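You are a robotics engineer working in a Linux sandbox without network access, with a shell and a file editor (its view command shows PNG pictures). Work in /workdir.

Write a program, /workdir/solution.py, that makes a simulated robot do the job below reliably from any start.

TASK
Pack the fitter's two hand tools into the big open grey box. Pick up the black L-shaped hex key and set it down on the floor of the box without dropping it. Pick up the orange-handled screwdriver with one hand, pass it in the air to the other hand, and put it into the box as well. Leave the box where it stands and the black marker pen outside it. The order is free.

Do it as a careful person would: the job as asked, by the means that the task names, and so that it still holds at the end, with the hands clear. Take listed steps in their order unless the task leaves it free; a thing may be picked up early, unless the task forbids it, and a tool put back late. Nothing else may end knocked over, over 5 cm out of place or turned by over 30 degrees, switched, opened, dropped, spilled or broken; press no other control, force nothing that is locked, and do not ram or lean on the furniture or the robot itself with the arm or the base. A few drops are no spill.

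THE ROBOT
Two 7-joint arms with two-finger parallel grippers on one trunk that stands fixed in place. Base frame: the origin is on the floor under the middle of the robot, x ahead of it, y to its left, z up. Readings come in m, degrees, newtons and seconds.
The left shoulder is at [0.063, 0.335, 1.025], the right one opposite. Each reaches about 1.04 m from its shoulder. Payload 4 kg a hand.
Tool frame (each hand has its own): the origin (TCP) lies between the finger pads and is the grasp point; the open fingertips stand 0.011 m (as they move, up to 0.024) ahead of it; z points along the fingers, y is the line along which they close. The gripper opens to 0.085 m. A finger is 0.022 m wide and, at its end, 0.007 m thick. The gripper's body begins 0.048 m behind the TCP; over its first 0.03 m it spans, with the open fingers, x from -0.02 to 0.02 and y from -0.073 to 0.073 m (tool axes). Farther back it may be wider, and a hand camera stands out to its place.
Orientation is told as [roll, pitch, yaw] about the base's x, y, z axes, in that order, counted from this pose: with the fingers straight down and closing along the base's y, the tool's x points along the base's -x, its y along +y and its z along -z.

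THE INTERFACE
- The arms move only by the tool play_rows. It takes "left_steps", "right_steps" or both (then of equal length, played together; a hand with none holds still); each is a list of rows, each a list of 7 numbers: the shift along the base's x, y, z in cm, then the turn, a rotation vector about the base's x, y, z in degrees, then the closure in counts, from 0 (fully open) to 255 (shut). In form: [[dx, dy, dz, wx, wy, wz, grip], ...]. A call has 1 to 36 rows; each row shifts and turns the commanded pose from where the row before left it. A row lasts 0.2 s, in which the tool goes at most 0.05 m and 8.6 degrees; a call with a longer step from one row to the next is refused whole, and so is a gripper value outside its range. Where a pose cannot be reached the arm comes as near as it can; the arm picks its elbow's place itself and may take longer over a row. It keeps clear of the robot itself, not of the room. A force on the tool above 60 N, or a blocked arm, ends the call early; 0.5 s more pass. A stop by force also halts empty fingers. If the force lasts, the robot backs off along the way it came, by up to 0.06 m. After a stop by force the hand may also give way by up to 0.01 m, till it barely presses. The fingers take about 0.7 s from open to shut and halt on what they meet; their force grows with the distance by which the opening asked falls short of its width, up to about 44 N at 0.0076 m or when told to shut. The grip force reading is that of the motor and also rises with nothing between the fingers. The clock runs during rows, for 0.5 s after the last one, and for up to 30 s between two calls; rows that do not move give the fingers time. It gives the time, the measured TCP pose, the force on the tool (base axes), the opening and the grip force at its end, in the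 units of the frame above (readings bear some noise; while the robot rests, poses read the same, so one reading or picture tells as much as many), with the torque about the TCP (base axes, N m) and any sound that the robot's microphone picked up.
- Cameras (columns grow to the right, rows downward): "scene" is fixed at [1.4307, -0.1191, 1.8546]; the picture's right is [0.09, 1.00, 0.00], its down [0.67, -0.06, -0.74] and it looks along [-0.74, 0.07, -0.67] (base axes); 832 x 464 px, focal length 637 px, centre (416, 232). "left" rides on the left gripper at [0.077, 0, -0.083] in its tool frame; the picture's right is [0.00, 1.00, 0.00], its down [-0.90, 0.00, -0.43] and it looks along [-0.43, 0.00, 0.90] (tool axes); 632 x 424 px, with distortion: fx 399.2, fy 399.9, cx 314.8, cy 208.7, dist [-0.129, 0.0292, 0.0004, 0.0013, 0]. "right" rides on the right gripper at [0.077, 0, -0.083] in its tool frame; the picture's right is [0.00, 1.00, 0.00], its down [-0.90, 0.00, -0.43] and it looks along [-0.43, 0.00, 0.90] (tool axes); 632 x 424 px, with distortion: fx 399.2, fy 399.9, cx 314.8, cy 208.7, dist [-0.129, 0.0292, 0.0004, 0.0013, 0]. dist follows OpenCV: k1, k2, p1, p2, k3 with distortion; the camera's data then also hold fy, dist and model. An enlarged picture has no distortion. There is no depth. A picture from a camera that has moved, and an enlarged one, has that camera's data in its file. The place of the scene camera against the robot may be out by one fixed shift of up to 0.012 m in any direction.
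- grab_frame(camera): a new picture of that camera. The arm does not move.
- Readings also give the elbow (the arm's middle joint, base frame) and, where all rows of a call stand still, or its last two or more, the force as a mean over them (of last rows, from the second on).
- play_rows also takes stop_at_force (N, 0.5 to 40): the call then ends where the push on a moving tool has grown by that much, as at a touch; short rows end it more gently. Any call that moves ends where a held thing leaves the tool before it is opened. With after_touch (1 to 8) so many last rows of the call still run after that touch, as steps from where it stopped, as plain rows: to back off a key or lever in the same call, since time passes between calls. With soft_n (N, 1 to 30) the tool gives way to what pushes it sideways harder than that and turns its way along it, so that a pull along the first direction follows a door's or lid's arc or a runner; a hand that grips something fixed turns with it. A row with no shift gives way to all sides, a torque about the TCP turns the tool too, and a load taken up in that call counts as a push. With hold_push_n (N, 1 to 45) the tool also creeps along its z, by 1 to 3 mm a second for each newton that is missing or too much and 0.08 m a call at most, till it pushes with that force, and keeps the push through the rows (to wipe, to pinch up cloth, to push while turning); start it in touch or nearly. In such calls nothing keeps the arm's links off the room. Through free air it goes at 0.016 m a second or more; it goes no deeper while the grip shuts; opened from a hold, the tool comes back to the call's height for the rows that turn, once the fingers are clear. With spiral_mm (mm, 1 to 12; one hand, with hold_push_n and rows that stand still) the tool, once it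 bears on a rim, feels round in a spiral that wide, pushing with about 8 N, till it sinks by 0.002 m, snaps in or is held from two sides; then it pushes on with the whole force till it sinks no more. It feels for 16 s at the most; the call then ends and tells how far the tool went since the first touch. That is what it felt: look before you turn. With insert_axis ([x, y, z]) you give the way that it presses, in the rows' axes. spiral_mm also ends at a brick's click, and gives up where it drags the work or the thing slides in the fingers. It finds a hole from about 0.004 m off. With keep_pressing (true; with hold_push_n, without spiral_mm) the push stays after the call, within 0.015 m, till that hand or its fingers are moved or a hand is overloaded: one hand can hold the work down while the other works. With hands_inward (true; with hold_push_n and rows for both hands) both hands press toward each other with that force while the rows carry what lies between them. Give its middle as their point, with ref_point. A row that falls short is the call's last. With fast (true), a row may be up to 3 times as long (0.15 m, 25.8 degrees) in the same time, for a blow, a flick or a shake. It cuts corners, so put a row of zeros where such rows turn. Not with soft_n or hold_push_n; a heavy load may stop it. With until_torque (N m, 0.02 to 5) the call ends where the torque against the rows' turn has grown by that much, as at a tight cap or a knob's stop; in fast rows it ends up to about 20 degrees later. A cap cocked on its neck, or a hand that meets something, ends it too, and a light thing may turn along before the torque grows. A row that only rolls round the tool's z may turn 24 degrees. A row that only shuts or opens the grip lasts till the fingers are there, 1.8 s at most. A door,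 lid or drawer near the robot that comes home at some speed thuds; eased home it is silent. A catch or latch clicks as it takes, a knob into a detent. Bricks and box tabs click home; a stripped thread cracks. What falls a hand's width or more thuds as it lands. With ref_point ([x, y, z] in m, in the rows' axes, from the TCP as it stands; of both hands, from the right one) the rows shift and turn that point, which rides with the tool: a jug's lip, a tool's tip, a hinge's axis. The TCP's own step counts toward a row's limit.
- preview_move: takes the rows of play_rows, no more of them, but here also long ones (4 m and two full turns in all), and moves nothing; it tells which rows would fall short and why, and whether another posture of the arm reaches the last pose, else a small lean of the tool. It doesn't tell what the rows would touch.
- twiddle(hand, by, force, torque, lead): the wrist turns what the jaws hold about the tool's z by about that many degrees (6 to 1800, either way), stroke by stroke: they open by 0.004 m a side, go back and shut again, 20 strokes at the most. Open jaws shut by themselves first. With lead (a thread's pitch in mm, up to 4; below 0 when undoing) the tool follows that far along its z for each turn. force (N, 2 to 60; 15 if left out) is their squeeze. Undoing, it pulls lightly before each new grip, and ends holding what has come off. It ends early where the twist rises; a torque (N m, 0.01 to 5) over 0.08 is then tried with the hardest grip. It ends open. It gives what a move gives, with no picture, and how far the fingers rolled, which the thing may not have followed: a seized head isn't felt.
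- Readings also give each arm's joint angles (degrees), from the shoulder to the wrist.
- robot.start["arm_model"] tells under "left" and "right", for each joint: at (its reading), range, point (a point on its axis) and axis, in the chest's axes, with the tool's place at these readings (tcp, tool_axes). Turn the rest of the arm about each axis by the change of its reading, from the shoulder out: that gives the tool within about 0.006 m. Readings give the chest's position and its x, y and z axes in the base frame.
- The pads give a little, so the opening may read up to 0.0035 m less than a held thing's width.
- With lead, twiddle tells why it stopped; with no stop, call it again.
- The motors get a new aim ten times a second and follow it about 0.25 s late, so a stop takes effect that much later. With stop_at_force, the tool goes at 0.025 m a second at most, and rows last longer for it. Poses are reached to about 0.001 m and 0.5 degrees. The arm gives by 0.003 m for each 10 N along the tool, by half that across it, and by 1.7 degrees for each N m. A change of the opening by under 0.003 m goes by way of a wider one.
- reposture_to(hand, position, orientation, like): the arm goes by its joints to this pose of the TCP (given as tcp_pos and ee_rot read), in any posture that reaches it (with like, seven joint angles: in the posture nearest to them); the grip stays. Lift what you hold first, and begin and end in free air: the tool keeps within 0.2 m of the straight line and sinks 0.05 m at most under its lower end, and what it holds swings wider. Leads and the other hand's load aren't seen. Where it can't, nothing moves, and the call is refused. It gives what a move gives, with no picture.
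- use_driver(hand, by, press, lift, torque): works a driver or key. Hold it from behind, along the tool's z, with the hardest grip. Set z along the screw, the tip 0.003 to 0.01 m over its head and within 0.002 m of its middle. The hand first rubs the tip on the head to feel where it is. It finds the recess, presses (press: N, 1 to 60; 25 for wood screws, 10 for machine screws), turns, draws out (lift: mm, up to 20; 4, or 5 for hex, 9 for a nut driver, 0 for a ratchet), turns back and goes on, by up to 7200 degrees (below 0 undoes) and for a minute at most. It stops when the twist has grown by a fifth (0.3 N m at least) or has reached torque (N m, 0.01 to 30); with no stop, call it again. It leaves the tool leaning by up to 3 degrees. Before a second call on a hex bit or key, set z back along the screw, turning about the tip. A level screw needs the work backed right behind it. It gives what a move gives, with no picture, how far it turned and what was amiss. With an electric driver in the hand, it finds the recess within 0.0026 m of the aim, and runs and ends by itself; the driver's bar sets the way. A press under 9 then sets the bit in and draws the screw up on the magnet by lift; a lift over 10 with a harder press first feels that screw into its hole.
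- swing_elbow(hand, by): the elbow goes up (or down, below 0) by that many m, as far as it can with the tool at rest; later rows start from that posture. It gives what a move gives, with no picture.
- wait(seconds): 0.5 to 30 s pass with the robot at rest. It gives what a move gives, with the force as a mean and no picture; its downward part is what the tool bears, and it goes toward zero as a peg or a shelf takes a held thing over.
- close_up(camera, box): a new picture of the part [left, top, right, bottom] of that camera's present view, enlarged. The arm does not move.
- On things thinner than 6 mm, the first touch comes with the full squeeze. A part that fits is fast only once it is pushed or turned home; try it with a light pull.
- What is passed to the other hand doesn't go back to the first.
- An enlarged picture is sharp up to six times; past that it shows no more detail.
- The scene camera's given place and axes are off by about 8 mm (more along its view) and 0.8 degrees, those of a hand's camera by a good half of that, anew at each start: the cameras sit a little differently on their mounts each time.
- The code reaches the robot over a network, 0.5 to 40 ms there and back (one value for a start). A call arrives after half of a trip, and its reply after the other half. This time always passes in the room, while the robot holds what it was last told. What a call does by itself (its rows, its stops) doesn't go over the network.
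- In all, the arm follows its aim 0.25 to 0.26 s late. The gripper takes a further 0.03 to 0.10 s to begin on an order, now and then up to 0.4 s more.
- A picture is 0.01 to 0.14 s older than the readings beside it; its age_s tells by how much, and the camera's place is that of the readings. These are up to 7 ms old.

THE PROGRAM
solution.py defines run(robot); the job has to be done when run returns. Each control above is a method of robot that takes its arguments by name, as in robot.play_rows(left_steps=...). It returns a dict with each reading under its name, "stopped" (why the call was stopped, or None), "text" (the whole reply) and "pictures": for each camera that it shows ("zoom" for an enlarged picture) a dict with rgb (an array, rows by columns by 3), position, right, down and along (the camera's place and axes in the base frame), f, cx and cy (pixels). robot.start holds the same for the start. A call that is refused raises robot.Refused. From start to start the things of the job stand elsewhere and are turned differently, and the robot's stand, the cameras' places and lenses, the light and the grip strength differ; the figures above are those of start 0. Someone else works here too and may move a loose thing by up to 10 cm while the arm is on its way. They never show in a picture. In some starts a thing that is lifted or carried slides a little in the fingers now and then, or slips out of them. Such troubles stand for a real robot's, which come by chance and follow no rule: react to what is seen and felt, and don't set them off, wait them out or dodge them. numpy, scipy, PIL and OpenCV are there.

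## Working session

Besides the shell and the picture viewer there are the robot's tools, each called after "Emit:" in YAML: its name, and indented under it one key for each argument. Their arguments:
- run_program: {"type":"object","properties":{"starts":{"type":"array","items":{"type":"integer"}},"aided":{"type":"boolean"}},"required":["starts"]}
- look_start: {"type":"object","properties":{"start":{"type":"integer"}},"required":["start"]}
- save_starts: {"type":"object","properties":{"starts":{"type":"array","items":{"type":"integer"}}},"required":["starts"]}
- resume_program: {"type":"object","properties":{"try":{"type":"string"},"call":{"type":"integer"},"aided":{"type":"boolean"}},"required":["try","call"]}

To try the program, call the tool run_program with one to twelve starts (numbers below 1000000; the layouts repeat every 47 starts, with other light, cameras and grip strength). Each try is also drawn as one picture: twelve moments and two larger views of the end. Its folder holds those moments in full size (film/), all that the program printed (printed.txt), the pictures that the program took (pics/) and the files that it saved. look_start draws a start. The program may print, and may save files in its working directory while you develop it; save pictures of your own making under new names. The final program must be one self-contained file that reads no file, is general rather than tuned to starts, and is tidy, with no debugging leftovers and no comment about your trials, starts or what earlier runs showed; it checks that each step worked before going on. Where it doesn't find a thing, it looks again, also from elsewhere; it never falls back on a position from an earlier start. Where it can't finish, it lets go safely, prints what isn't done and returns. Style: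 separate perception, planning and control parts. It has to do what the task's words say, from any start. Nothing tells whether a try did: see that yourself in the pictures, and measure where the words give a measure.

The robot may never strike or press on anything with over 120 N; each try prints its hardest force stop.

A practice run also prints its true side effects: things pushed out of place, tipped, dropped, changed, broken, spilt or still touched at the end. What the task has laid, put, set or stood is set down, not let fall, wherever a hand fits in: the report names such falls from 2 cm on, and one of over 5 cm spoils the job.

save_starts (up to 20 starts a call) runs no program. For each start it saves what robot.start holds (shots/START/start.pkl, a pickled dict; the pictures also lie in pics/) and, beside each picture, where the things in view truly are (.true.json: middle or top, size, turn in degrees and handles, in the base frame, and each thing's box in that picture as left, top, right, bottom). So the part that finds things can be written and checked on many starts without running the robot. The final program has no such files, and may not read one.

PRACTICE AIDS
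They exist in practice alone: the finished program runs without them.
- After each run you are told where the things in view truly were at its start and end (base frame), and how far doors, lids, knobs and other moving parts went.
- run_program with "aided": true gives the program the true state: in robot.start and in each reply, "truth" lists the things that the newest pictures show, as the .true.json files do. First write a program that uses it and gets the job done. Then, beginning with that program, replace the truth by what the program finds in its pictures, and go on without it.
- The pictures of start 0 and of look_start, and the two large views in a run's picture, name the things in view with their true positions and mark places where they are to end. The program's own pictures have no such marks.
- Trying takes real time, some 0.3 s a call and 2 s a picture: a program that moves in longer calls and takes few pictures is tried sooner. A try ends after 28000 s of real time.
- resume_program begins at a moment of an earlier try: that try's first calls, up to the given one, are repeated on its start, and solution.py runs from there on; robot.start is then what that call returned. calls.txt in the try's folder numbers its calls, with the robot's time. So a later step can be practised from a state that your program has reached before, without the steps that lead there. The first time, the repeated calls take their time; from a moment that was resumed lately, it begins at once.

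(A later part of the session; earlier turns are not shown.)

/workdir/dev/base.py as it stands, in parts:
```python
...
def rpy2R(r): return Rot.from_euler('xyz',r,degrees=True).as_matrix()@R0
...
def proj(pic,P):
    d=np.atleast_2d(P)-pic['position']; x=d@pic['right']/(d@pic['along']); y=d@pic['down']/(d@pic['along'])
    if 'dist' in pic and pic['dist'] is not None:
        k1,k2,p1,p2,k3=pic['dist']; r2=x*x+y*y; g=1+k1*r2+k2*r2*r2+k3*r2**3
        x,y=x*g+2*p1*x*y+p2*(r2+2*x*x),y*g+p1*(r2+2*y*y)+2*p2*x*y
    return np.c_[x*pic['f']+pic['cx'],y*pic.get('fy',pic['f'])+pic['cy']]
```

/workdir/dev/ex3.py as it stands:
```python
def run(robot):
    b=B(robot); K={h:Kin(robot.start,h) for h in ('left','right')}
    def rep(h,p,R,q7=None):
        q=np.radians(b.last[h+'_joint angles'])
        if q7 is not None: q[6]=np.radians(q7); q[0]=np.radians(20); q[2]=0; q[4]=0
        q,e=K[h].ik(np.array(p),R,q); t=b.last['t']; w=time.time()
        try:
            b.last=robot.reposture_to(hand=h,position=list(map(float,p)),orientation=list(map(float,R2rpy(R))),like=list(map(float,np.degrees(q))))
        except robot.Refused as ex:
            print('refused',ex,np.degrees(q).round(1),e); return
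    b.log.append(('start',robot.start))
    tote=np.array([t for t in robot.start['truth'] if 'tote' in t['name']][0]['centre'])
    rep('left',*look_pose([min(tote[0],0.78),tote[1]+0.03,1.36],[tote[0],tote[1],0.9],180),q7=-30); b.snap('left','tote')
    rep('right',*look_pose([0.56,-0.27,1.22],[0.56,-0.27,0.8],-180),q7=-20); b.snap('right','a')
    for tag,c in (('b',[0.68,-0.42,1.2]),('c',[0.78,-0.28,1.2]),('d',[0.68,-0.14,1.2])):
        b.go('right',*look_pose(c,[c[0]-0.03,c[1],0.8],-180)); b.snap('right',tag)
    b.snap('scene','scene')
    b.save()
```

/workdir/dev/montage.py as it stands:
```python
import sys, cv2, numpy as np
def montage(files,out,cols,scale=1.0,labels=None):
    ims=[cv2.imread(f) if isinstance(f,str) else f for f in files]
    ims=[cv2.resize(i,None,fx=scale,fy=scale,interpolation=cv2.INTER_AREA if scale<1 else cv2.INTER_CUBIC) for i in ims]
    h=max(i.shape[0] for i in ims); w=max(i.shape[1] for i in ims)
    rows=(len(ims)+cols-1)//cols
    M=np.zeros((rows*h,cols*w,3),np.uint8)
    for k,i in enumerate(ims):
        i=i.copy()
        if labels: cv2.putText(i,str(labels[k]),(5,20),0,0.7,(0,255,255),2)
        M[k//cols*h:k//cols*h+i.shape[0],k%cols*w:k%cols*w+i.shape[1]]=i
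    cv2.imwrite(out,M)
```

Emit:
run_program:
  starts: [0,1,2,3,4,5,6,7,8,9]
  aided: true

```text
start 0: the program ran to its end; ended at 25 s after 11 calls; force stops 0; side effects: none; picture: runs/004_start0/film.png
truly, at the start (base frame, m): hex key middle [0.62, -0.122, 0.802], turned 160.0 degrees; grey tote middle [0.631, 0.15, 0.89], turned 0.0 degrees; cross screwdriver middle [0.55, -0.283, 0.815], turned -34.0 degrees
truly, at the end (base frame, m): hex key middle [0.62, -0.122, 0.802], turned 160.0 degrees; grey tote middle [0.631, 0.15, 0.89], turned 0.0 degrees; cross screwdriver middle [0.55, -0.283, 0.815], turned -34.0 degrees; amber charger hood middle [0.718, -0.177, 0.873], turned to -0.0 degrees (shut 0.0, open 80.0); charger contact pin middle [0.718, -0.121, 0.854], slid to -0.0 (shut 0.0, open 0.004); red charger probe middle [0.718, -0.229, 0.856], slid to 0.0 (shut 0.0, open 0.013); orange charge button middle [0.72, -0.298, 0.845], slid to -0.0 (shut 0.0, open 0.003); black charge dial middle [0.797, -0.278, 0.849], turned to 0.0 degrees (shut 0.0, open 90.0); marker pen middle [0.941, -0.06, 0.809], turned -20.0 degrees
truly, parts that move: amber charger hood turns from 0 (shut) to 80 (open) degrees: -0 at the start, -0 to -0 on the way, -0 at the end; red charger probe slides from 0 (shut) to 13 (open) mm: 0 at the start, 0 to 0 on the way, 0 at the end; orange charge button slides from 0 (shut) to 3 (open) mm: -0 at the start, -0 to -0 on the way, -0 at the end; black charge dial turns from 0 (shut) to 90 (open) degrees: 0 at the start, 0 to 0 on the way, 0 at the end; red tester probe slides from 0 (shut) to 13 (open) mm: 0 at the start, 0 to 0 on the way, 0 at the end; charger contact pin slides from 0 (shut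) to 4 (open) mm: -0 at the start, -0 to -0 on the way, -0 at the end; green test button slides from 0 (shut) to 3 (open) mm: -0 at the start, -0 to -0 on the way, -0 at the end; tester contact pin slides from 0 (shut) to 4 (open) mm: -0 at the start, -0 to -0 on the way, -0 at the end
go right [ 0.6382 -0.42    1.0948] err mm [-0.1  0.9  0.5] deg 0.01 None [-7.5, 22.5, 5.5, 72.9, -7.3, 64.0, 14.2] t 20.0 [] 1.25
go right [ 0.7382 -0.28    1.0948] err mm [ 0.2 -0.6 -1.2] deg 0.19 None [7.4, 37.2, 6.2, 48.8, -2.8, 72.9, -3.0] t 22.3 [] 1.33
go right [ 0.6382 -0.14    1.0948] err mm [ 0.1 -1.4  1.3] deg 0.21 None [26.1, 26.5, 7.3, 66.6, 4.3, 67.0, -21.2] t 24.6 [] 1.45

start 1: the program ran to its end; ended at 23 s after 11 calls; force stops 0; side effects: none; picture: runs/004_start1/film.png
truly, at the start (base frame, m): hex key middle [0.669, -0.284, 0.802], turned 16.0 degrees; grey tote middle [0.712, 0.133, 0.89], turned -85.0 degrees; cross screwdriver middle [0.498, -0.318, 0.815], turned -102.0 degrees
truly, at the end (base frame, m): hex key middle [0.669, -0.284, 0.802], turned 16.0 degrees; grey tote middle [0.712, 0.133, 0.89], turned -85.0 degrees; cross screwdriver middle [0.498, -0.318, 0.815], turned -102.0 degrees; amber charger hood middle [0.768, -0.227, 0.873], turned to -0.0 degrees (shut 0.0, open 80.0); charger contact pin middle [0.768, -0.171, 0.854], slid to -0.0 (shut 0.0, open 0.004); red charger probe middle [0.768, -0.279, 0.856], slid to 0.0 (shut 0.0, open 0.013); orange charge button middle [0.77, -0.348, 0.845], slid to -0.0 (shut 0.0, open 0.003); black charge dial middle [0.847, -0.328, 0.849], turned to 0.0 degrees (shut 0.0, open 90.0)
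truly, parts that move: amber charger hood turns from 0 (shut) to 80 (open) degrees: -0 at the start, -0 to -0 on the way, -0 at the end; red charger probe slides from 0 (shut) to 13 (open) mm: 0 at the start, 0 to 0 on the way, 0 at the end; orange charge button slides from 0 (shut) to 3 (open) mm: -0 at the start, -0 to -0 on the way, -0 at the end; black charge dial turns from 0 (shut) to 90 (open) degrees: 0 at the start, 0 to 0 on the way, 0 at the end; charger contact pin slides from 0 (shut) to 4 (open) mm: -0 at the start, -0 to -0 on the way, -0 at the end; red tester probe slides from 0 (shut) to 13 (open) mm: 0 at the start, 0 to 0 on the way, 0 at the end; tester contact pin slides from 0 (shut) to 4 (open) mm: -0 at the start, -0 to -0 on the way, -0 at the end; green test button slides from 0 (shut) to 3 (open) mm: -0 at the start, -0 to -0 on the way, -0 at the end
go right [ 0.6382 -0.42    1.0948] err mm [-0.9 -0.5 -0.4] deg 0.27 None [-3.6, 22.4, 11.8, 73.6, -10.5, 63.9, 16.5] t 19.8 [] 0.95
go right [ 0.7382 -0.28    1.0948] err mm [2.  0.6 0.6] deg 0.42 None [10.0, 37.7, 12.0, 47.8, -6.6, 73.9, -1.4] t 21.6 [] 1.09
go right [ 0.6382 -0.14    1.0948] err mm [-1.7  1.3 -0.3] deg 0.21 None [29.8, 26.5, 13.1, 67.2, 1.2, 66.6, -19.5] t 23.4 [] 0.93

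start 2: the program ran to its end; ended at 22 s after 11 calls; force stops 0; side effects: none; picture: runs/004_start2/film.png
truly, at the start (base frame, m): hex key middle [0.548, -0.167, 0.802], turned 75.0 degrees; grey tote middle [0.832, 0.169, 0.89], turned -12.0 degrees; cross screwdriver middle [0.632, -0.368, 0.815], turned -53.0 degrees
truly, at the end (base frame, m): hex key middle [0.548, -0.167, 0.802], turned 75.0 degrees; grey tote middle [0.832, 0.169, 0.89], turned -12.0 degrees; cross screwdriver middle [0.632, -0.368, 0.815], turned -53.0 degrees; amber charger hood middle [0.818, -0.177, 0.873], turned to -0.0 degrees (shut 0.0, open 80.0); charger contact pin middle [0.818, -0.121, 0.854], slid to -0.0 (shut 0.0, open 0.004); red charger probe middle [0.818, -0.229, 0.856], slid to 0.0 (shut 0.0, open 0.013); orange charge button middle [0.82, -0.298, 0.845], slid to -0.0 (shut 0.0, open 0.003); black charge dial middle [0.897, -0.278, 0.849], turned to 0.0 degrees (shut 0.0, open 90.0)
truly, parts that move: amber charger hood turns from 0 (shut) to 80 (open) degrees: -0 at the start, -0 to -0 on the way, -0 at the end; red charger probe slides from 0 (shut) to 13 (open) mm: 0 at the start, 0 to 0 on the way, 0 at the end; orange charge button slides from 0 (shut) to 3 (open) mm: -0 at the start, -0 to -0 on the way, -0 at the end; red tester probe slides from 0 (shut) to 13 (open) mm: 0 at the start, 0 to 0 on the way, 0 at the end; green test button slides from 0 (shut) to 3 (open) mm: -0 at the start, -0 to -0 on the way, -0 at the end; black charge dial turns from 0 (shut) to 90 (open) degrees: 0 at the start, 0 to 0 on the way, 0 at the end; tester contact pin slides from 0 (shut) to 4 (open) mm: -0 at the start, -0 to -0 on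 the way, -0 at the end; charger contact pin slides from 0 (shut) to 4 (open) mm: -0 at the start, -0 to -0 on the way, -0 at the end
go right [ 0.6382 -0.42    1.0948] err mm [ 0.7 -0.2 -0.6] deg 0.49 None [-8.1, 22.8, 5.1, 72.6, -7.5, 64.4, 14.7] t 19.3 [] 0.92
go right [ 0.7382 -0.28    1.0948] err mm [-0.   1.7  0. ] deg 0.51 None [8.0, 37.1, 6.3, 48.7, -2.1, 73.0, -3.5] t 20.9 [] 0.9
go right [ 0.6382 -0.14    1.0948] err mm [ 0.3 -2.3  0.6] deg 0.1 None [26.0, 26.6, 7.2, 66.5, 4.4, 67.2, -21.2] t 22.4 [] 0.93

start 3: the program ran to its end; ended at 23 s after 11 calls; force stops 0; side effects: none; picture: runs/004_start3/film.png
truly, at the start (base frame, m): hex key middle [0.546, -0.19, 0.802], turned 69.0 degrees; grey tote middle [0.734, 0.148, 0.89], turned 174.0 degrees; cross screwdriver middle [0.633, -0.351, 0.815], turned 153.0 degrees
truly, at the end (base frame, m): hex key middle [0.546, -0.19, 0.802], turned 69.0 degrees; grey tote middle [0.734, 0.148, 0.89], turned 174.0 degrees; cross screwdriver middle [0.633, -0.351, 0.815], turned 153.0 degrees; amber charger hood middle [0.768, -0.227, 0.873], turned to -0.0 degrees (shut 0.0, open 80.0); charger contact pin middle [0.768, -0.171, 0.854], slid to -0.0 (shut 0.0, open 0.004); red charger probe middle [0.768, -0.279, 0.856], slid to 0.0 (shut 0.0, open 0.013); orange charge button middle [0.77, -0.348, 0.845], slid to -0.0 (shut 0.0, open 0.003); black charge dial middle [0.847, -0.328, 0.849], turned to 0.0 degrees (shut 0.0, open 90.0)
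truly, parts that move: amber charger hood turns from 0 (shut) to 80 (open) degrees: -0 at the start, -0 to -0 on the way, -0 at the end; red charger probe slides from 0 (shut) to 13 (open) mm: 0 at the start, 0 to 0 on the way, 0 at the end; orange charge button slides from 0 (shut) to 3 (open) mm: -0 at the start, -0 to -0 on the way, -0 at the end; black charge dial turns from 0 (shut) to 90 (open) degrees: 0 at the start, 0 to 0 on the way, 0 at the end; charger contact pin slides from 0 (shut) to 4 (open) mm: -0 at the start, -0 to -0 on the way, -0 at the end; red tester probe slides from 0 (shut) to 13 (open) mm: 0 at the start, 0 to 0 on the way, 0 at the end; tester contact pin slides from 0 (shut) to 4 (open) mm: -0 at the start, -0 to -0 on the way, -0 at the end; green test button slides from 0 (shut) to 3 (open) mm: -0 at the start, -0 to -0 on the way, -0 at the end
go right [ 0.6382 -0.42    1.0948] err mm [-0.8 -0.9 -0.6] deg 0.31 None [-2.6, 22.7, 13.6, 73.2, -11.5, 64.6, 17.2] t 19.6 [] 1.12
go right [ 0.7382 -0.28    1.0948] err mm [0.6 1.9 0.4] deg 0.35 None [10.9, 37.5, 13.8, 48.3, -7.8, 73.8, -0.8] t 21.2 [] 0.92
go right [ 0.6382 -0.14    1.0948] err mm [-0.4 -1.7  0.2] deg 0.28 None [30.3, 26.5, 14.7, 67.4, -0.2, 66.4, -18.1] t 22.7 [] 0.96

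start 4: the program ran to its end; ended at 23 s after 11 calls; force stops 0; side effects: none; picture: runs/004_start4/film.png
truly, at the start (base frame, m): hex key middle [0.628, -0.421, 0.802], turned 86.0 degrees; grey tote middle [0.619, 0.091, 0.89], turned 70.0 degrees; cross screwdriver middle [0.563, -0.411, 0.815], turned 86.0 degrees
truly, at the end (base frame, m): hex key middle [0.628, -0.421, 0.802], turned 86.0 degrees; grey tote middle [0.619, 0.091, 0.89], turned 70.0 degrees; cross screwdriver middle [0.563, -0.411, 0.815], turned 86.0 degrees; amber charger hood middle [0.768, -0.227, 0.873], turned to -0.0 degrees (shut 0.0, open 80.0); charger contact pin middle [0.768, -0.171, 0.854], slid to -0.0 (shut 0.0, open 0.004); red charger probe middle [0.768, -0.279, 0.856], slid to 0.0 (shut 0.0, open 0.013); orange charge button middle [0.77, -0.348, 0.845], slid to -0.0 (shut 0.0, open 0.003); black charge dial middle [0.847, -0.328, 0.849], turned to 0.0 degrees (shut 0.0, open 90.0)
truly, parts that move: amber charger hood turns from 0 (shut) to 80 (open) degrees: -0 at the start, -0 to -0 on the way, -0 at the end; red charger probe slides from 0 (shut) to 13 (open) mm: 0 at the start, 0 to 0 on the way, 0 at the end; orange charge button slides from 0 (shut) to 3 (open) mm: -0 at the start, -0 to -0 on the way, -0 at the end; black charge dial turns from 0 (shut) to 90 (open) degrees: 0 at the start, 0 to 0 on the way, 0 at the end; charger contact pin slides from 0 (shut) to 4 (open) mm: -0 at the start, -0 to -0 on the way, -0 at the end; red tester probe slides from 0 (shut) to 13 (open) mm: 0 at the start, 0 to 0 on the way, 0 at the end; green test button slides from 0 (shut) to 3 (open) mm: -0 at the start, -0 to -0 on the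 way, -0 at the end; tester contact pin slides from 0 (shut) to 4 (open) mm: -0 at the start, -0 to -0 on the way, -0 at the end
go right [ 0.6382 -0.42    1.0948] err mm [-0.1 -1.6  1. ] deg 0.37 None [-8.6, 22.8, 4.5, 72.4, -7.1, 64.5, 14.4] t 19.4 [] 0.96
go right [ 0.7382 -0.28    1.0948] err mm [ 0.5  2.2 -1.2] deg 0.28 None [7.6, 37.3, 5.6, 48.5, -1.8, 73.1, -3.6] t 21.0 [] 1.28
go right [ 0.6382 -0.14    1.0948] err mm [ 0.3 -1.3  0. ] deg 0.31 None [25.9, 26.7, 6.7, 66.6, 5.0, 67.0, -21.6] t 22.6 [] 1.22

start 5: the program ran to its end; ended at 22 s after 11 calls; force stops 0; side effects: none; picture: runs/004_start5/film.png
truly, at the start (base frame, m): hex key middle [0.635, -0.203, 0.802], turned -27.0 degrees; grey tote middle [0.8, 0.27, 0.89], turned 0.0 degrees; cross screwdriver middle [0.602, -0.002, 0.815], turned 72.0 degrees
truly, at the end (base frame, m): hex key middle [0.635, -0.203, 0.802], turned -27.0 degrees; grey tote middle [0.8, 0.27, 0.89], turned 0.0 degrees; cross screwdriver middle [0.602, -0.002, 0.815], turned 72.0 degrees; amber charger hood middle [0.818, -0.127, 0.873], turned to -0.0 degrees (shut 0.0, open 80.0); red charger probe middle [0.818, -0.179, 0.856], slid to 0.0 (shut 0.0, open 0.013); charger contact pin middle [0.818, -0.071, 0.854], slid to -0.0 (shut 0.0, open 0.004); orange charge button middle [0.82, -0.248, 0.845], slid to -0.0 (shut 0.0, open 0.003); black charge dial middle [0.897, -0.228, 0.849], turned to 0.0 degrees (shut 0.0, open 90.0)
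truly, parts that move: orange charge button slides from 0 (shut) to 3 (open) mm: -0 at the start, -0 to -0 on the way, -0 at the end; red charger probe slides from 0 (shut) to 13 (open) mm: 0 at the start, 0 to 0 on the way, 0 at the end; amber charger hood turns from 0 (shut) to 80 (open) degrees: -0 at the start, -0 to -0 on the way, -0 at the end; black charge dial turns from 0 (shut) to 90 (open) degrees: 0 at the start, 0 to 0 on the way, 0 at the end; red tester probe slides from 0 (shut) to 13 (open) mm: 0 at the start, 0 to 0 on the way, 0 at the end; tester contact pin slides from 0 (shut) to 4 (open) mm: -0 at the start, -0 to -0 on the way, -0 at the end; charger contact pin slides from 0 (shut) to 4 (open) mm: -0 at the start, -0 to -0 on the way, -0 at the end; green test button slides from 0 (shut) to 3 (open) mm: -0 at the start, -0 to -0 on the way, -0 at the end
go right [ 0.6382 -0.42    1.0948] err mm [1.4 1.  1.2] deg 0.13 None [-3.6, 22.7, 11.7, 72.8, -10.4, 64.4, 16.3] t 18.9 [] 1.06
go right [ 0.7382 -0.28    1.0948] err mm [ 0.9 -1.5 -3. ] deg 0.42 None [10.0, 37.4, 12.0, 49.1, -6.6, 72.9, -1.2] t 20.4 [] 0.9
go right [ 0.6382 -0.14    1.0948] err mm [-1.4  1.2  1.3] deg 0.22 None [29.6, 26.5, 12.9, 66.9, 1.1, 66.9, -19.0] t 22.0 [] 0.95

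start 6: the program ran to its end; ended at 23 s after 11 calls; force stops 0; side effects: none; picture: runs/004_start6/film.png
truly, at the start (base frame, m): hex key middle [0.636, -0.289, 0.802], turned 123.0 degrees; grey tote middle [0.687, 0.174, 0.89], turned -73.0 degrees; cross screwdriver middle [0.516, -0.236, 0.815], turned -94.0 degrees
truly, at the end (base frame, m): hex key middle [0.636, -0.289, 0.802], turned 123.0 degrees; grey tote middle [0.687, 0.174, 0.89], turned -73.0 degrees; cross screwdriver middle [0.516, -0.236, 0.815], turned -94.0 degrees; amber charger hood middle [0.768, -0.177, 0.873], turned to -0.0 degrees (shut 0.0, open 80.0); charger contact pin middle [0.768, -0.121, 0.854], slid to -0.0 (shut 0.0, open 0.004); red charger probe middle [0.768, -0.229, 0.856], slid to 0.0 (shut 0.0, open 0.013); orange charge button middle [0.77, -0.298, 0.845], slid to -0.0 (shut 0.0, open 0.003); black charge dial middle [0.847, -0.278, 0.849], turned to 0.0 degrees (shut 0.0, open 90.0)
truly, parts that move: amber charger hood turns from 0 (shut) to 80 (open) degrees: -0 at the start, -0 to -0 on the way, -0 at the end; red charger probe slides from 0 (shut) to 13 (open) mm: 0 at the start, 0 to 0 on the way, 0 at the end; orange charge button slides from 0 (shut) to 3 (open) mm: -0 at the start, -0 to -0 on the way, -0 at the end; black charge dial turns from 0 (shut) to 90 (open) degrees: 0 at the start, 0 to 0 on the way, 0 at the end; charger contact pin slides from 0 (shut) to 4 (open) mm: -0 at the start, -0 to -0 on the way, -0 at the end; red tester probe slides from 0 (shut) to 13 (open) mm: 0 at the start, 0 to 0 on the way, 0 at the end; tester contact pin slides from 0 (shut) to 4 (open) mm: -0 at the start, -0 to -0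 on the way, -0 at the end; green test button slides from 0 (shut) to 3 (open) mm: -0 at the start, -0 to -0 on the way, -0 at the end
go right [ 0.6382 -0.42    1.0948] err mm [ 0.8 -0.7  0.4] deg 0.28 None [-7.5, 22.7, 6.0, 72.6, -7.8, 64.3, 15.0] t 19.5 [] 1.15
go right [ 0.7382 -0.28    1.0948] err mm [-0.7  0.1 -0.2] deg 0.39 None [7.8, 37.2, 6.9, 48.5, -3.2, 73.4, -3.1] t 21.1 [] 1.68
go right [ 0.6382 -0.14    1.0948] err mm [-1.3  0.3 -0.7] deg 0.42 None [26.7, 26.3, 7.8, 67.5, 4.1, 66.2, -21.1] t 22.8 [] 1.38

start 7: the program ran to its end; ended at 24 s after 11 calls; force stops 0; side effects: none; picture: runs/004_start7/film.png
truly, at the start (base frame, m): hex key middle [0.668, -0.075, 0.802], turned -151.0 degrees; grey tote middle [0.61, 0.153, 0.89], turned 7.0 degrees; cross screwdriver middle [0.474, -0.188, 0.815], turned -103.0 degrees
truly, at the end (base frame, m): hex key middle [0.668, -0.075, 0.802], turned -151.0 degrees; grey tote middle [0.61, 0.153, 0.89], turned 7.0 degrees; cross screwdriver middle [0.474, -0.188, 0.815], turned -103.0 degrees; amber charger hood middle [0.718, -0.227, 0.873], turned to -0.0 degrees (shut 0.0, open 80.0); charger contact pin middle [0.718, -0.171, 0.854], slid to -0.0 (shut 0.0, open 0.004); red charger probe middle [0.718, -0.279, 0.856], slid to 0.0 (shut 0.0, open 0.013); orange charge button middle [0.72, -0.348, 0.845], slid to -0.0 (shut 0.0, open 0.003); black charge dial middle [0.797, -0.328, 0.849], turned to 0.0 degrees (shut 0.0, open 90.0)
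truly, parts that move: amber charger hood turns from 0 (shut) to 80 (open) degrees: -0 at the start, -0 to -0 on the way, -0 at the end; red charger probe slides from 0 (shut) to 13 (open) mm: 0 at the start, 0 to 0 on the way, 0 at the end; orange charge button slides from 0 (shut) to 3 (open) mm: -0 at the start, -0 to -0 on the way, -0 at the end; black charge dial turns from 0 (shut) to 90 (open) degrees: 0 at the start, 0 to 0 on the way, 0 at the end; red tester probe slides from 0 (shut) to 13 (open) mm: 0 at the start, 0 to 0 on the way, 0 at the end; charger contact pin slides from 0 (shut) to 4 (open) mm: -0 at the start, -0 to -0 on the way, -0 at the end; green test button slides from 0 (shut) to 3 (open) mm: -0 at the start, -0 to -0 on the way, -0 at the end; tester contact pin slides from 0 (shut) to 4 (open) mm: -0 at the start, -0 to -0 on the way, -0 at the end
go right [ 0.6382 -0.42    1.0948] err mm [ 0.7 -1.8  0. ] deg 0.11 None [-7.9, 22.7, 5.4, 72.6, -7.4, 64.2, 14.5] t 19.6 [] 1.08
go right [ 0.7382 -0.28    1.0948] err mm [-0.9 -0.4  0.9] deg 0.15 None [7.5, 37.2, 6.2, 48.3, -2.6, 73.6, -3.1] t 21.9 [] 1.54
go right [ 0.6382 -0.14    1.0948] err mm [0.6 2.9 0.5] deg 0.23 None [26.4, 27.0, 7.2, 65.9, 4.4, 67.6, -21.6] t 24.3 [] 2.13

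start 8: the program ran to its end; ended at 22 s after 11 calls; force stops 0; side effects: none; picture: runs/004_start8/film.png
truly, at the start (base frame, m): hex key middle [0.691, -0.079, 0.802], turned 24.0 degrees; grey tote middle [0.901, 0.159, 0.89], turned 168.0 degrees; cross screwdriver middle [0.593, -0.235, 0.815], turned 92.0 degrees
truly, at the end (base frame, m): hex key middle [0.691, -0.079, 0.802], turned 24.0 degrees; grey tote middle [0.901, 0.159, 0.89], turned 168.0 degrees; cross screwdriver middle [0.593, -0.235, 0.815], turned 92.0 degrees; amber charger hood middle [0.818, -0.227, 0.873], turned to -0.0 degrees (shut 0.0, open 80.0); charger contact pin middle [0.818, -0.171, 0.854], slid to -0.0 (shut 0.0, open 0.004); red charger probe middle [0.818, -0.279, 0.856], slid to 0.0 (shut 0.0, open 0.013); orange charge button middle [0.82, -0.348, 0.845], slid to -0.0 (shut 0.0, open 0.003); black charge dial middle [0.897, -0.328, 0.849], turned to 0.0 degrees (shut 0.0, open 90.0)
truly, parts that move: amber charger hood turns from 0 (shut) to 80 (open) degrees: -0 at the start, -0 to -0 on the way, -0 at the end; red charger probe slides from 0 (shut) to 13 (open) mm: 0 at the start, 0 to 0 on the way, 0 at the end; orange charge button slides from 0 (shut) to 3 (open) mm: -0 at the start, -0 to -0 on the way, -0 at the end; red tester probe slides from 0 (shut) to 13 (open) mm: 0 at the start, 0 to 0 on the way, 0 at the end; black charge dial turns from 0 (shut) to 90 (open) degrees: 0 at the start, 0 to 0 on the way, 0 at the end; green test button slides from 0 (shut) to 3 (open) mm: -0 at the start, -0 to -0 on the way, -0 at the end; tester contact pin slides from 0 (shut) to 4 (open) mm: -0 at the start, -0 to -0 on the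 way, -0 at the end; charger contact pin slides from 0 (shut) to 4 (open) mm: -0 at the start, -0 to -0 on the way, -0 at the end
go right [ 0.6382 -0.42    1.0948] err mm [ 0.4  1.9 -5.2] deg 0.39 None [-8.9, 22.6, 3.4, 73.8, -6.6, 62.9, 13.6] t 19.3 [] 1.05
go right [ 0.7382 -0.28    1.0948] err mm [ 0.1 -3.5  4.2] deg 0.66 None [6.9, 37.2, 4.8, 47.7, -1.0, 74.0, -3.5] t 20.9 [] 1.18
go right [ 0.6382 -0.14    1.0948] err mm [-3.   0.4 -0.2] deg 0.22 None [25.4, 26.2, 5.5, 67.3, 5.4, 66.6, -22.2] t 22.4 [] 1.12

start 9: the program ran to its end; ended at 16 s after 11 calls; force stops 0; side effects: none; picture: runs/004_start9/film.png
truly, at the start (base frame, m): hex key middle [0.665, -0.319, 0.802], turned 123.0 degrees; grey tote middle [0.768, 0.113, 0.89], turned -152.0 degrees; cross screwdriver middle [0.563, -0.333, 0.815], turned 97.0 degrees
truly, at the end (base frame, m): hex key middle [0.665, -0.319, 0.802], turned 123.0 degrees; grey tote middle [0.768, 0.113, 0.89], turned -152.0 degrees; cross screwdriver middle [0.563, -0.333, 0.815], turned 97.0 degrees; amber charger hood middle [0.768, -0.227, 0.873], turned to -0.0 degrees (shut 0.0, open 80.0); charger contact pin middle [0.768, -0.171, 0.854], slid to -0.0 (shut 0.0, open 0.004); red charger probe middle [0.768, -0.279, 0.856], slid to 0.0 (shut 0.0, open 0.013); orange charge button middle [0.77, -0.348, 0.845], slid to -0.0 (shut 0.0, open 0.003); black charge dial middle [0.847, -0.328, 0.849], turned to 0.0 degrees (shut 0.0, open 90.0)
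truly, parts that move: amber charger hood turns from 0 (shut) to 80 (open) degrees: -0 at the start, -0 to -0 on the way, -0 at the end; red charger probe slides from 0 (shut) to 13 (open) mm: 0 at the start, 0 to 0 on the way, 0 at the end; orange charge button slides from 0 (shut) to 3 (open) mm: -0 at the start, -0 to -0 on the way, -0 at the end; black charge dial turns from 0 (shut) to 90 (open) degrees: 0 at the start, 0 to 0 on the way, 0 at the end; charger contact pin slides from 0 (shut) to 4 (open) mm: -0 at the start, -0 to -0 on the way, -0 at the end; red tester probe slides from 0 (shut) to 13 (open) mm: 0 at the start, 0 to 0 on the way, 0 at the end; tester contact pin slides from 0 (shut) to 4 (open) mm: -0 at the start, -0 to -0 on the way, -0 at the end; green test button slides from 0 (shut) to 3 (open) mm: -0 at the start, -0 to -0 on the way, -0 at the end
refused it found no way there; nothing moved [ 16.6  58.7   5.9   3.1  -2.4 115.9 -17.1] 0.21622631311297036
go right [ 0.6382 -0.42    1.0948] err mm [1.  1.1 0.2] deg 0.27 None [-7.0, 22.6, 6.4, 73.0, -8.0, 63.9, 14.6] t 11.5 [] 2.16
go right [ 0.7382 -0.28    1.0948] err mm [ 0.3 -1.3 -0.5] deg 0.22 None [7.7, 37.3, 7.2, 48.4, -3.5, 73.4, -2.6] t 14.0 [] 1.7
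go right [ 0.6382 -0.14    1.0948] err mm [-0.5  1.3  0.4] deg 0.1 None [26.9, 26.7, 8.3, 66.4, 3.7, 67.2, -21.1] t 15.7 [] 1.0
```

```bash
cd /workdir; sed -i 's/^def run(robot):/def run(robot):\n    import builtins; f=open("out.txt","w"); globals()["print"]=lambda *a: builtins.print(*a,file=f,flush=True)/' dev/ex3.py; sed -i 's/q\[0\]=np.radians(20); q\[2\]=0; q\[4\]=0/q[:6]=np.radians([20,25,0,60,0,70])/; s/\[min(tote\[0\],0.78),tote\[1\]+0.03,1.36\]/[min(tote[0],0.72),tote[1]+0.03,1.36]/' dev/ex3.py; cat dev/base.py dev/kin0.py dev/ex3.py > solution.py
```

```text
(no output)
```

Emit:
run_program:
  starts: [10,11,12,13,14,15,16,17,18,19]
  aided: true

```text
start 10: the program ran to its end; ended at 25 s after 11 calls; force stops 0; side effects: none; picture: runs/005_start10/film.png
truly, at the start (base frame, m): hex key middle [0.52, -0.138, 0.802], turned -3.0 degrees; grey tote middle [0.785, 0.13, 0.89], turned 74.0 degrees; cross screwdriver middle [0.491, -0.406, 0.815], turned -45.0 degrees
truly, at the end (base frame, m): hex key middle [0.52, -0.138, 0.802], turned -3.0 degrees; grey tote middle [0.785, 0.13, 0.89], turned 74.0 degrees; cross screwdriver middle [0.491, -0.406, 0.815], turned -45.0 degrees; amber charger hood middle [0.718, -0.227, 0.873], turned to -0.0 degrees (shut 0.0, open 80.0); charger contact pin middle [0.718, -0.171, 0.854], slid to -0.0 (shut 0.0, open 0.004); red charger probe middle [0.718, -0.279, 0.856], slid to 0.0 (shut 0.0, open 0.013); orange charge button middle [0.72, -0.348, 0.845], slid to -0.0 (shut 0.0, open 0.003); black charge dial middle [0.797, -0.328, 0.849], turned to 0.0 degrees (shut 0.0, open 90.0)
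truly, parts that move: amber charger hood turns from 0 (shut) to 80 (open) degrees: -0 at the start, -0 to -0 on the way, -0 at the end; red charger probe slides from 0 (shut) to 13 (open) mm: 0 at the start, 0 to 0 on the way, 0 at the end; orange charge button slides from 0 (shut) to 3 (open) mm: -0 at the start, -0 to -0 on the way, -0 at the end; black charge dial turns from 0 (shut) to 90 (open) degrees: 0 at the start, 0 to 0 on the way, 0 at the end; red tester probe slides from 0 (shut) to 13 (open) mm: 0 at the start, 0 to 0 on the way, 0 at the end; charger contact pin slides from 0 (shut) to 4 (open) mm: -0 at the start, -0 to -0 on the way, -0 at the end; green test button slides from 0 (shut) to 3 (open) mm: -0 at the start, -0 to -0 on the way, -0 at the end; tester contact pin slides from 0 (shut) to 4 (open) mm: -0 at the start, -0 to -0 on the way, -0 at the end

start 11: the program ran to its end; ended at 23 s after 11 calls; force stops 0; side effects: none; picture: runs/005_start11/film.png
truly, at the start (base frame, m): hex key middle [0.601, -0.203, 0.802], turned 171.0 degrees; grey tote middle [0.915, 0.204, 0.89], turned -33.0 degrees; cross screwdriver middle [0.683, -0.39, 0.815], turned 115.0 degrees
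truly, at the end (base frame, m): hex key middle [0.601, -0.203, 0.802], turned 171.0 degrees; grey tote middle [0.915, 0.204, 0.89], turned -33.0 degrees; cross screwdriver middle [0.683, -0.39, 0.815], turned 115.0 degrees; amber charger hood middle [0.818, -0.127, 0.873], turned to -0.0 degrees (shut 0.0, open 80.0); red charger probe middle [0.818, -0.179, 0.856], slid to 0.0 (shut 0.0, open 0.013); charger contact pin middle [0.818, -0.071, 0.854], slid to -0.0 (shut 0.0, open 0.004); orange charge button middle [0.82, -0.248, 0.845], slid to -0.0 (shut 0.0, open 0.003); black charge dial middle [0.897, -0.228, 0.849], turned to 0.0 degrees (shut 0.0, open 90.0); red tester probe middle [0.822, -0.47, 0.856], slid to 0.0 (shut 0.0, open 0.013)
truly, parts that move: orange charge button slides from 0 (shut) to 3 (open) mm: -0 at the start, -0 to -0 on the way, -0 at the end; red charger probe slides from 0 (shut) to 13 (open) mm: 0 at the start, 0 to 0 on the way, 0 at the end; amber charger hood turns from 0 (shut) to 80 (open) degrees: -0 at the start, -0 to -0 on the way, -0 at the end; red tester probe slides from 0 (shut) to 13 (open) mm: 0 at the start, 0 to 0 on the way, 0 at the end; black charge dial turns from 0 (shut) to 90 (open) degrees: 0 at the start, 0 to 0 on the way, 0 at the end; tester contact pin slides from 0 (shut) to 4 (open) mm: -0 at the start, -0 to -0 on the way, -0 at the end; charger contact pin slides from 0 (shut) to 4 (open) mm: -0 at the start, -0 to -0 on the way, -0 at the end; green test button slides from 0 (shut) to 3 (open) mm: -0 at the start, -0 to -0 on the way, -0 at the end

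start 12: the program ran to its end; ended at 24 s after 11 calls; force stops 0; side effects: none; picture: runs/005_start12/film.png
truly, at the start (base frame, m): hex key middle [0.628, -0.14, 0.802], turned 153.0 degrees; grey tote middle [0.547, 0.149, 0.89], turned -93.0 degrees; cross screwdriver middle [0.486, -0.31, 0.815], turned -83.0 degrees
truly, at the end (base frame, m): hex key middle [0.628, -0.14, 0.802], turned 153.0 degrees; grey tote middle [0.547, 0.149, 0.89], turned -93.0 degrees; cross screwdriver middle [0.486, -0.31, 0.815], turned -83.0 degrees; amber charger hood middle [0.718, -0.227, 0.873], turned to -0.0 degrees (shut 0.0, open 80.0); charger contact pin middle [0.718, -0.171, 0.854], slid to -0.0 (shut 0.0, open 0.004); red charger probe middle [0.718, -0.279, 0.856], slid to 0.0 (shut 0.0, open 0.013); orange charge button middle [0.72, -0.348, 0.845], slid to -0.0 (shut 0.0, open 0.003); black charge dial middle [0.797, -0.328, 0.849], turned to 0.0 degrees (shut 0.0, open 90.0); marker pen middle [0.947, -0.11, 0.809], turned -20.0 degrees
truly, parts that move: amber charger hood turns from 0 (shut) to 80 (open) degrees: -0 at the start, -0 to -0 on the way, -0 at the end; red charger probe slides from 0 (shut) to 13 (open) mm: 0 at the start, 0 to 0 on the way, 0 at the end; orange charge button slides from 0 (shut) to 3 (open) mm: -0 at the start, -0 to -0 on the way, -0 at the end; black charge dial turns from 0 (shut) to 90 (open) degrees: 0 at the start, 0 to 0 on the way, 0 at the end; red tester probe slides from 0 (shut) to 13 (open) mm: 0 at the start, 0 to 0 on the way, 0 at the end; charger contact pin slides from 0 (shut) to 4 (open) mm: -0 at the start, -0 to -0 on the way, -0 at the end; green test button slides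 from 0 (shut) to 3 (open) mm: -0 at the start, -0 to -0 on the way, -0 at the end; tester contact pin slides from 0 (shut) to 4 (open) mm: -0 at the start, -0 to -0 on the way, -0 at the end

start 13: the program ran to its end; ended at 25 s after 11 calls; force stops 0; side effects: none; picture: runs/005_start13/film.png
truly, at the start (base frame, m): hex key middle [0.668, -0.115, 0.802], turned -60.0 degrees; grey tote middle [0.848, 0.178, 0.89], turned -3.0 degrees; cross screwdriver middle [0.576, -0.423, 0.815], turned 79.0 degrees
truly, at the end (base frame, m): hex key middle [0.668, -0.115, 0.802], turned -60.0 degrees; grey tote middle [0.848, 0.178, 0.89], turned -3.0 degrees; cross screwdriver middle [0.576, -0.423, 0.815], turned 79.0 degrees; amber charger hood middle [0.768, -0.177, 0.873], turned to -0.0 degrees (shut 0.0, open 80.0); charger contact pin middle [0.768, -0.121, 0.854], slid to -0.0 (shut 0.0, open 0.004); red charger probe middle [0.768, -0.229, 0.856], slid to 0.0 (shut 0.0, open 0.013); orange charge button middle [0.77, -0.298, 0.845], slid to -0.0 (shut 0.0, open 0.003); black charge dial middle [0.847, -0.278, 0.849], turned to 0.0 degrees (shut 0.0, open 90.0)
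truly, parts that move: amber charger hood turns from 0 (shut) to 80 (open) degrees: -0 at the start, -0 to -0 on the way, -0 at the end; red charger probe slides from 0 (shut) to 13 (open) mm: 0 at the start, 0 to 0 on the way, 0 at the end; orange charge button slides from 0 (shut) to 3 (open) mm: -0 at the start, -0 to -0 on the way, -0 at the end; black charge dial turns from 0 (shut) to 90 (open) degrees: 0 at the start, 0 to 0 on the way, 0 at the end; red tester probe slides from 0 (shut) to 13 (open) mm: 0 at the start, 0 to 0 on the way, 0 at the end; charger contact pin slides from 0 (shut) to 4 (open) mm: -0 at the start, -0 to -0 on the way, -0 at the end; tester contact pin slides from 0 (shut) to 4 (open) mm: -0 at the start, -0 to -0 on the way, -0 at the end; green test button slides from 0 (shut) to 3 (open) mm: -0 at the start, -0 to -0 on the way, -0 at the end

start 14: the program ran to its end; ended at 23 s after 11 calls; force stops 0; side effects: none; picture: runs/005_start14/film.png
truly, at the start (base frame, m): hex key middle [0.465, -0.067, 0.802], turned 156.0 degrees; grey tote middle [0.939, 0.25, 0.89], turned 89.0 degrees; cross screwdriver middle [0.572, -0.363, 0.815], turned -131.0 degrees
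truly, at the end (base frame, m): hex key middle [0.465, -0.067, 0.802], turned 156.0 degrees; grey tote middle [0.939, 0.25, 0.89], turned 89.0 degrees; cross screwdriver middle [0.572, -0.363, 0.815], turned -131.0 degrees; amber charger hood middle [0.718, -0.127, 0.873], turned to -0.0 degrees (shut 0.0, open 80.0); red charger probe middle [0.718, -0.179, 0.856], slid to 0.0 (shut 0.0, open 0.013); charger contact pin middle [0.718, -0.071, 0.854], slid to -0.0 (shut 0.0, open 0.004); orange charge button middle [0.72, -0.248, 0.845], slid to -0.0 (shut 0.0, open 0.003); black charge dial middle [0.797, -0.228, 0.849], turned to 0.0 degrees (shut 0.0, open 90.0); red tester probe middle [0.722, -0.47, 0.856], slid to 0.0 (shut 0.0, open 0.013)
truly, parts that move: orange charge button slides from 0 (shut) to 3 (open) mm: -0 at the start, -0 to -0 on the way, -0 at the end; red charger probe slides from 0 (shut) to 13 (open) mm: 0 at the start, 0 to 0 on the way, 0 at the end; amber charger hood turns from 0 (shut) to 80 (open) degrees: -0 at the start, -0 to -0 on the way, -0 at the end; red tester probe slides from 0 (shut) to 13 (open) mm: 0 at the start, 0 to 0 on the way, 0 at the end; black charge dial turns from 0 (shut) to 90 (open) degrees: 0 at the start, 0 to 0 on the way, 0 at the end; green test button slides from 0 (shut) to 3 (open) mm: -0 at the start, -0 to -0 on the way, -0 at the end; charger contact pin slides from 0 (shut) to 4 (open) mm: -0 at the start, -0 to -0 on the way, -0 at the end; tester contact pin slides from 0 (shut) to 4 (open) mm: -0 at the start, -0 to -0 on the way, -0 at the end

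start 15: the program ran to its end; ended at 24 s after 11 calls; force stops 0; side effects: none; picture: runs/005_start15/film.png
truly, at the start (base frame, m): hex key middle [0.679, -0.319, 0.802], turned -61.0 degrees; grey tote middle [0.968, 0.081, 0.89], turned 5.0 degrees; cross screwdriver middle [0.578, -0.282, 0.815], turned -97.0 degrees
truly, at the end (base frame, m): hex key middle [0.679, -0.319, 0.802], turned -61.0 degrees; grey tote middle [0.968, 0.081, 0.89], turned 5.0 degrees; cross screwdriver middle [0.578, -0.282, 0.815], turned -97.0 degrees; amber charger hood middle [0.768, -0.227, 0.873], turned to -0.0 degrees (shut 0.0, open 80.0); charger contact pin middle [0.768, -0.171, 0.854], slid to -0.0 (shut 0.0, open 0.004); red charger probe middle [0.768, -0.279, 0.856], slid to 0.0 (shut 0.0, open 0.013); orange charge button middle [0.77, -0.348, 0.845], slid to -0.0 (shut 0.0, open 0.003); black charge dial middle [0.847, -0.328, 0.849], turned to 0.0 degrees (shut 0.0, open 90.0)
truly, parts that move: amber charger hood turns from 0 (shut) to 80 (open) degrees: -0 at the start, -0 to -0 on the way, -0 at the end; red charger probe slides from 0 (shut) to 13 (open) mm: 0 at the start, 0 to 0 on the way, 0 at the end; orange charge button slides from 0 (shut) to 3 (open) mm: -0 at the start, -0 to -0 on the way, -0 at the end; black charge dial turns from 0 (shut) to 90 (open) degrees: 0 at the start, 0 to 0 on the way, 0 at the end; charger contact pin slides from 0 (shut) to 4 (open) mm: -0 at the start, -0 to -0 on the way, -0 at the end; red tester probe slides from 0 (shut) to 13 (open) mm: 0 at the start, 0 to 0 on the way, 0 at the end; green test button slides from 0 (shut) to 3 (open) mm: -0 at the start, -0 to -0 on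 the way, -0 at the end; tester contact pin slides from 0 (shut) to 4 (open) mm: -0 at the start, -0 to -0 on the way, -0 at the end

start 16: the program ran to its end; ended at 23 s after 11 calls; force stops 0; side effects: none; picture: runs/005_start16/film.png
truly, at the start (base frame, m): hex key middle [0.696, -0.261, 0.802], turned 68.0 degrees; grey tote middle [0.766, 0.085, 0.89], turned 90.0 degrees; cross screwdriver middle [0.498, -0.308, 0.815], turned -83.0 degrees
truly, at the end (base frame, m): hex key middle [0.696, -0.261, 0.802], turned 68.0 degrees; grey tote middle [0.766, 0.085, 0.89], turned 90.0 degrees; cross screwdriver middle [0.498, -0.308, 0.815], turned -83.0 degrees; amber charger hood middle [0.768, -0.227, 0.873], turned to -0.0 degrees (shut 0.0, open 80.0); charger contact pin middle [0.768, -0.171, 0.854], slid to -0.0 (shut 0.0, open 0.004); red charger probe middle [0.768, -0.279, 0.856], slid to 0.0 (shut 0.0, open 0.013); orange charge button middle [0.77, -0.348, 0.845], slid to -0.0 (shut 0.0, open 0.003); black charge dial middle [0.847, -0.328, 0.849], turned to 0.0 degrees (shut 0.0, open 90.0)
truly, parts that move: amber charger hood turns from 0 (shut) to 80 (open) degrees: -0 at the start, -0 to -0 on the way, -0 at the end; red charger probe slides from 0 (shut) to 13 (open) mm: 0 at the start, 0 to 0 on the way, 0 at the end; orange charge button slides from 0 (shut) to 3 (open) mm: -0 at the start, -0 to -0 on the way, -0 at the end; black charge dial turns from 0 (shut) to 90 (open) degrees: 0 at the start, 0 to 0 on the way, 0 at the end; charger contact pin slides from 0 (shut) to 4 (open) mm: -0 at the start, -0 to -0 on the way, -0 at the end; red tester probe slides from 0 (shut) to 13 (open) mm: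 0 at the start, 0 to 0 on the way, 0 at the end; tester contact pin slides from 0 (shut) to 4 (open) mm: -0 at the start, -0 to -0 on the way, -0 at the end; green test button slides from 0 (shut) to 3 (open) mm: -0 at the start, -0 to -0 on the way, -0 at the end

start 17: the program ran to its end; ended at 24 s after 11 calls; force stops 0; side effects: none; picture: runs/005_start17/film.png
truly, at the start (base frame, m): hex key middle [0.699, 0.014, 0.802], turned 135.0 degrees; grey tote middle [0.854, 0.275, 0.89], turned -8.0 degrees; cross screwdriver middle [0.573, -0.175, 0.815], turned 160.0 degrees
truly, at the end (base frame, m): hex key middle [0.699, 0.014, 0.802], turned 135.0 degrees; grey tote middle [0.854, 0.275, 0.89], turned -8.0 degrees; cross screwdriver middle [0.573, -0.175, 0.815], turned 160.0 degrees; amber charger hood middle [0.768, -0.127, 0.873], turned to -0.0 degrees (shut 0.0, open 80.0); red charger probe middle [0.768, -0.179, 0.856], slid to 0.0 (shut 0.0, open 0.013); charger contact pin middle [0.768, -0.071, 0.854], slid to -0.0 (shut 0.0, open 0.004); orange charge button middle [0.77, -0.248, 0.845], slid to -0.0 (shut 0.0, open 0.003); black charge dial middle [0.847, -0.228, 0.849], turned to 0.0 degrees (shut 0.0, open 90.0); red tester probe middle [0.772, -0.47, 0.856], slid to 0.0 (shut 0.0, open 0.013)
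truly, parts that move: orange charge button slides from 0 (shut) to 3 (open) mm: -0 at the start, -0 to -0 on the way, -0 at the end; red charger probe slides from 0 (shut) to 13 (open) mm: 0 at the start, 0 to 0 on the way, 0 at the end; amber charger hood turns from 0 (shut) to 80 (open) degrees: -0 at the start, -0 to -0 on the way, -0 at the end; red tester probe slides from 0 (shut) to 13 (open) mm: 0 at the start, 0 to 0 on the way, 0 at the end; black charge dial turns from 0 (shut) to 90 (open) degrees: 0 at the start, 0 to 0 on the way, 0 at the end; tester contact pin slides from 0 (shut) to 4 (open) mm: -0 at the start, -0 to -0 on the way, -0 at the end; charger contact pin slides from 0 (shut) to 4 (open) mm: -0 at the start, -0 to -0 on the way, -0 at the end; green test button slides from 0 (shut) to 3 (open) mm: -0 at the start, -0 to -0 on the way, -0 at the end

start 18: the program ran to its end; ended at 23 s after 11 calls; force stops 0; side effects: none; picture: runs/005_start18/film.png
truly, at the start (base frame, m): hex key middle [0.575, -0.162, 0.802], turned -175.0 degrees; grey tote middle [0.812, 0.144, 0.89], turned -175.0 degrees; cross screwdriver middle [0.585, -0.48, 0.815], turned 17.0 degrees
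truly, at the end (base frame, m): hex key middle [0.575, -0.162, 0.802], turned -175.0 degrees; grey tote middle [0.812, 0.144, 0.89], turned -175.0 degrees; cross screwdriver middle [0.585, -0.48, 0.815], turned 17.0 degrees; amber charger hood middle [0.768, -0.177, 0.873], turned to -0.0 degrees (shut 0.0, open 80.0); charger contact pin middle [0.768, -0.121, 0.854], slid to -0.0 (shut 0.0, open 0.004); red charger probe middle [0.768, -0.229, 0.856], slid to 0.0 (shut 0.0, open 0.013); orange charge button middle [0.77, -0.298, 0.845], slid to -0.0 (shut 0.0, open 0.003); black charge dial middle [0.847, -0.278, 0.849], turned to 0.0 degrees (shut 0.0, open 90.0)
truly, parts that move: amber charger hood turns from 0 (shut) to 80 (open) degrees: -0 at the start, -0 to -0 on the way, -0 at the end; red charger probe slides from 0 (shut) to 13 (open) mm: 0 at the start, 0 to 0 on the way, 0 at the end; orange charge button slides from 0 (shut) to 3 (open) mm: -0 at the start, -0 to -0 on the way, -0 at the end; black charge dial turns from 0 (shut) to 90 (open) degrees: 0 at the start, 0 to 0 on the way, 0 at the end; red tester probe slides from 0 (shut) to 13 (open) mm: 0 at the start, 0 to 0 on the way, 0 at the end; charger contact pin slides from 0 (shut) to 4 (open) mm: -0 at the start, -0 to -0 on the way, -0 at the end; tester contact pin slides from 0 (shut) to 4 (open) mm: -0 at the start, -0 to -0 on the way, -0 at the end; green test button slides from 0 (shut) to 3 (open) mm: -0 at the start, -0 to -0 on the way, -0 at the end

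start 19: the program ran to its end; ended at 22 s after 11 calls; force stops 0; side effects: none; picture: runs/005_start19/film.png
truly, at the start (base frame, m): hex key middle [0.597, 0.011, 0.802], turned -29.0 degrees; grey tote middle [0.7, 0.231, 0.89], turned 0.0 degrees; cross screwdriver middle [0.519, -0.292, 0.815], turned -155.0 degrees
truly, at the end (base frame, m): hex key middle [0.597, 0.011, 0.802], turned -29.0 degrees; grey tote middle [0.7, 0.231, 0.89], turned 0.0 degrees; cross screwdriver middle [0.519, -0.292, 0.815], turned -155.0 degrees; amber charger hood middle [0.718, -0.177, 0.873], turned to -0.0 degrees (shut 0.0, open 80.0); charger contact pin middle [0.718, -0.121, 0.854], slid to -0.0 (shut 0.0, open 0.004); red charger probe middle [0.718, -0.229, 0.856], slid to 0.0 (shut 0.0, open 0.013); orange charge button middle [0.72, -0.298, 0.845], slid to -0.0 (shut 0.0, open 0.003); black charge dial middle [0.797, -0.278, 0.849], turned to 0.0 degrees (shut 0.0, open 90.0)
truly, parts that move: amber charger hood turns from 0 (shut) to 80 (open) degrees: -0 at the start, -0 to -0 on the way, -0 at the end; red charger probe slides from 0 (shut) to 13 (open) mm: 0 at the start, 0 to 0 on the way, 0 at the end; orange charge button slides from 0 (shut) to 3 (open) mm: -0 at the start, -0 to -0 on the way, -0 at the end; black charge dial turns from 0 (shut) to 90 (open) degrees: 0 at the start, 0 to 0 on the way, 0 at the end; red tester probe slides from 0 (shut) to 13 (open) mm: 0 at the start, 0 to 0 on the way, 0 at the end; charger contact pin slides from 0 (shut) to 4 (open) mm: -0 at the start, -0 to -0 on the way, -0 at the end; green test button slides from 0 (shut) to 3 (open) mm: -0 at the start, -0 to -0 on the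 way, -0 at the end; tester contact pin slides from 0 (shut) to 4 (open) mm: -0 at the start, -0 to -0 on the way, -0 at the end
```

```bash
cd /workdir; mkdir -p src; cat > dev/data.py <<'E'
import pickle, glob, json, numpy as np, cv2, sys
sys.path.insert(0,'/workdir/dev')
from montage import montage
def survey(i):
    d=glob.glob(f'/workdir/runs/00[45]_start{i}')[0]
    log=pickle.load(open(d+'/log.pkl','rb'))
    D={t:r for t,r in log if t}
    T={t['name']:t for t in json.load(open(f'/workdir/shots/{i}/pics/000_scene.true.json'))['things']}
    return D,dict(key=T['hex key'],tote=T['grey tote'],sd=T['cross screwdriver'])
E
python3 - <<'E'
exec(open('dev/base.py').read()); exec(open('dev/data.py').read())
ims=[]
for i in (0,1,8):
    D,T=survey(i)
    st=[D[k]['pictures']['right']['rgb'] for k in ('start','a','b','c','d')]
    im=np.max(st,0)[...,::-1].copy(); r=D['a']; pic=r['pictures']['right']; p=np.array(r['right_tcp_pos']); R=rpy2R(r['right_ee_rot'])
    print((pic['position']-p)@R, np.c_[pic['right'],pic['down'],pic['along']].T@R)
    S=4; im=cv2.resize((255*(im/255)**.6).astype(np.uint8),None,fx=S,fy=S,interpolation=cv2.INTER_CUBIC)
    for sg in (-1,1):
        for y in (0.0426,0.0496):
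            c=np.array([[.011,y*sg,-.0265],[.011,y*sg,.011],[-.011,y*sg,.011],[-.011,y*sg,-.0265]])
            q=(proj(pic,p+c@R.T)+.5)*S-.5; cv2.polylines(im,[q.round().astype(np.int32)],True,(0,0,255),1)
    ims+= [im[260*S:424*S,70*S:210*S],im[260*S:424*S,430*S:570*S]]
montage([ims[i] for i in (0,2,4,1,3,5)],'dev/a.png',3,0.85)
E
```

```text
[ 0.07707101  0.00092397 -0.08302533] [[-5.48774553e-04  1.00000804e+00 -1.38990784e-03]
 [-9.02376820e-01 -1.08381310e-03 -4.30978491e-01]
 [-4.30986452e-01  1.00408929e-03  9.02370451e-01]]
[ 7.61707252e-02 -2.61632592e-05 -8.34523813e-02] [[-4.71490666e-04  1.00000776e+00 -1.66079441e-03]
 [-9.01824568e-01 -1.13602003e-03 -4.32152817e-01]
 [-4.32156062e-01  1.37223020e-03  9.01814451e-01]]
[ 0.0770779   0.00085986 -0.08280234] [[ 2.92723391e-04  1.00000267e+00  9.12635293e-04]
 [-9.02717415e-01  6.54667979e-04 -4.30252067e-01]
 [-4.30249976e-01 -6.05584137e-04  9.02715454e-01]]
```

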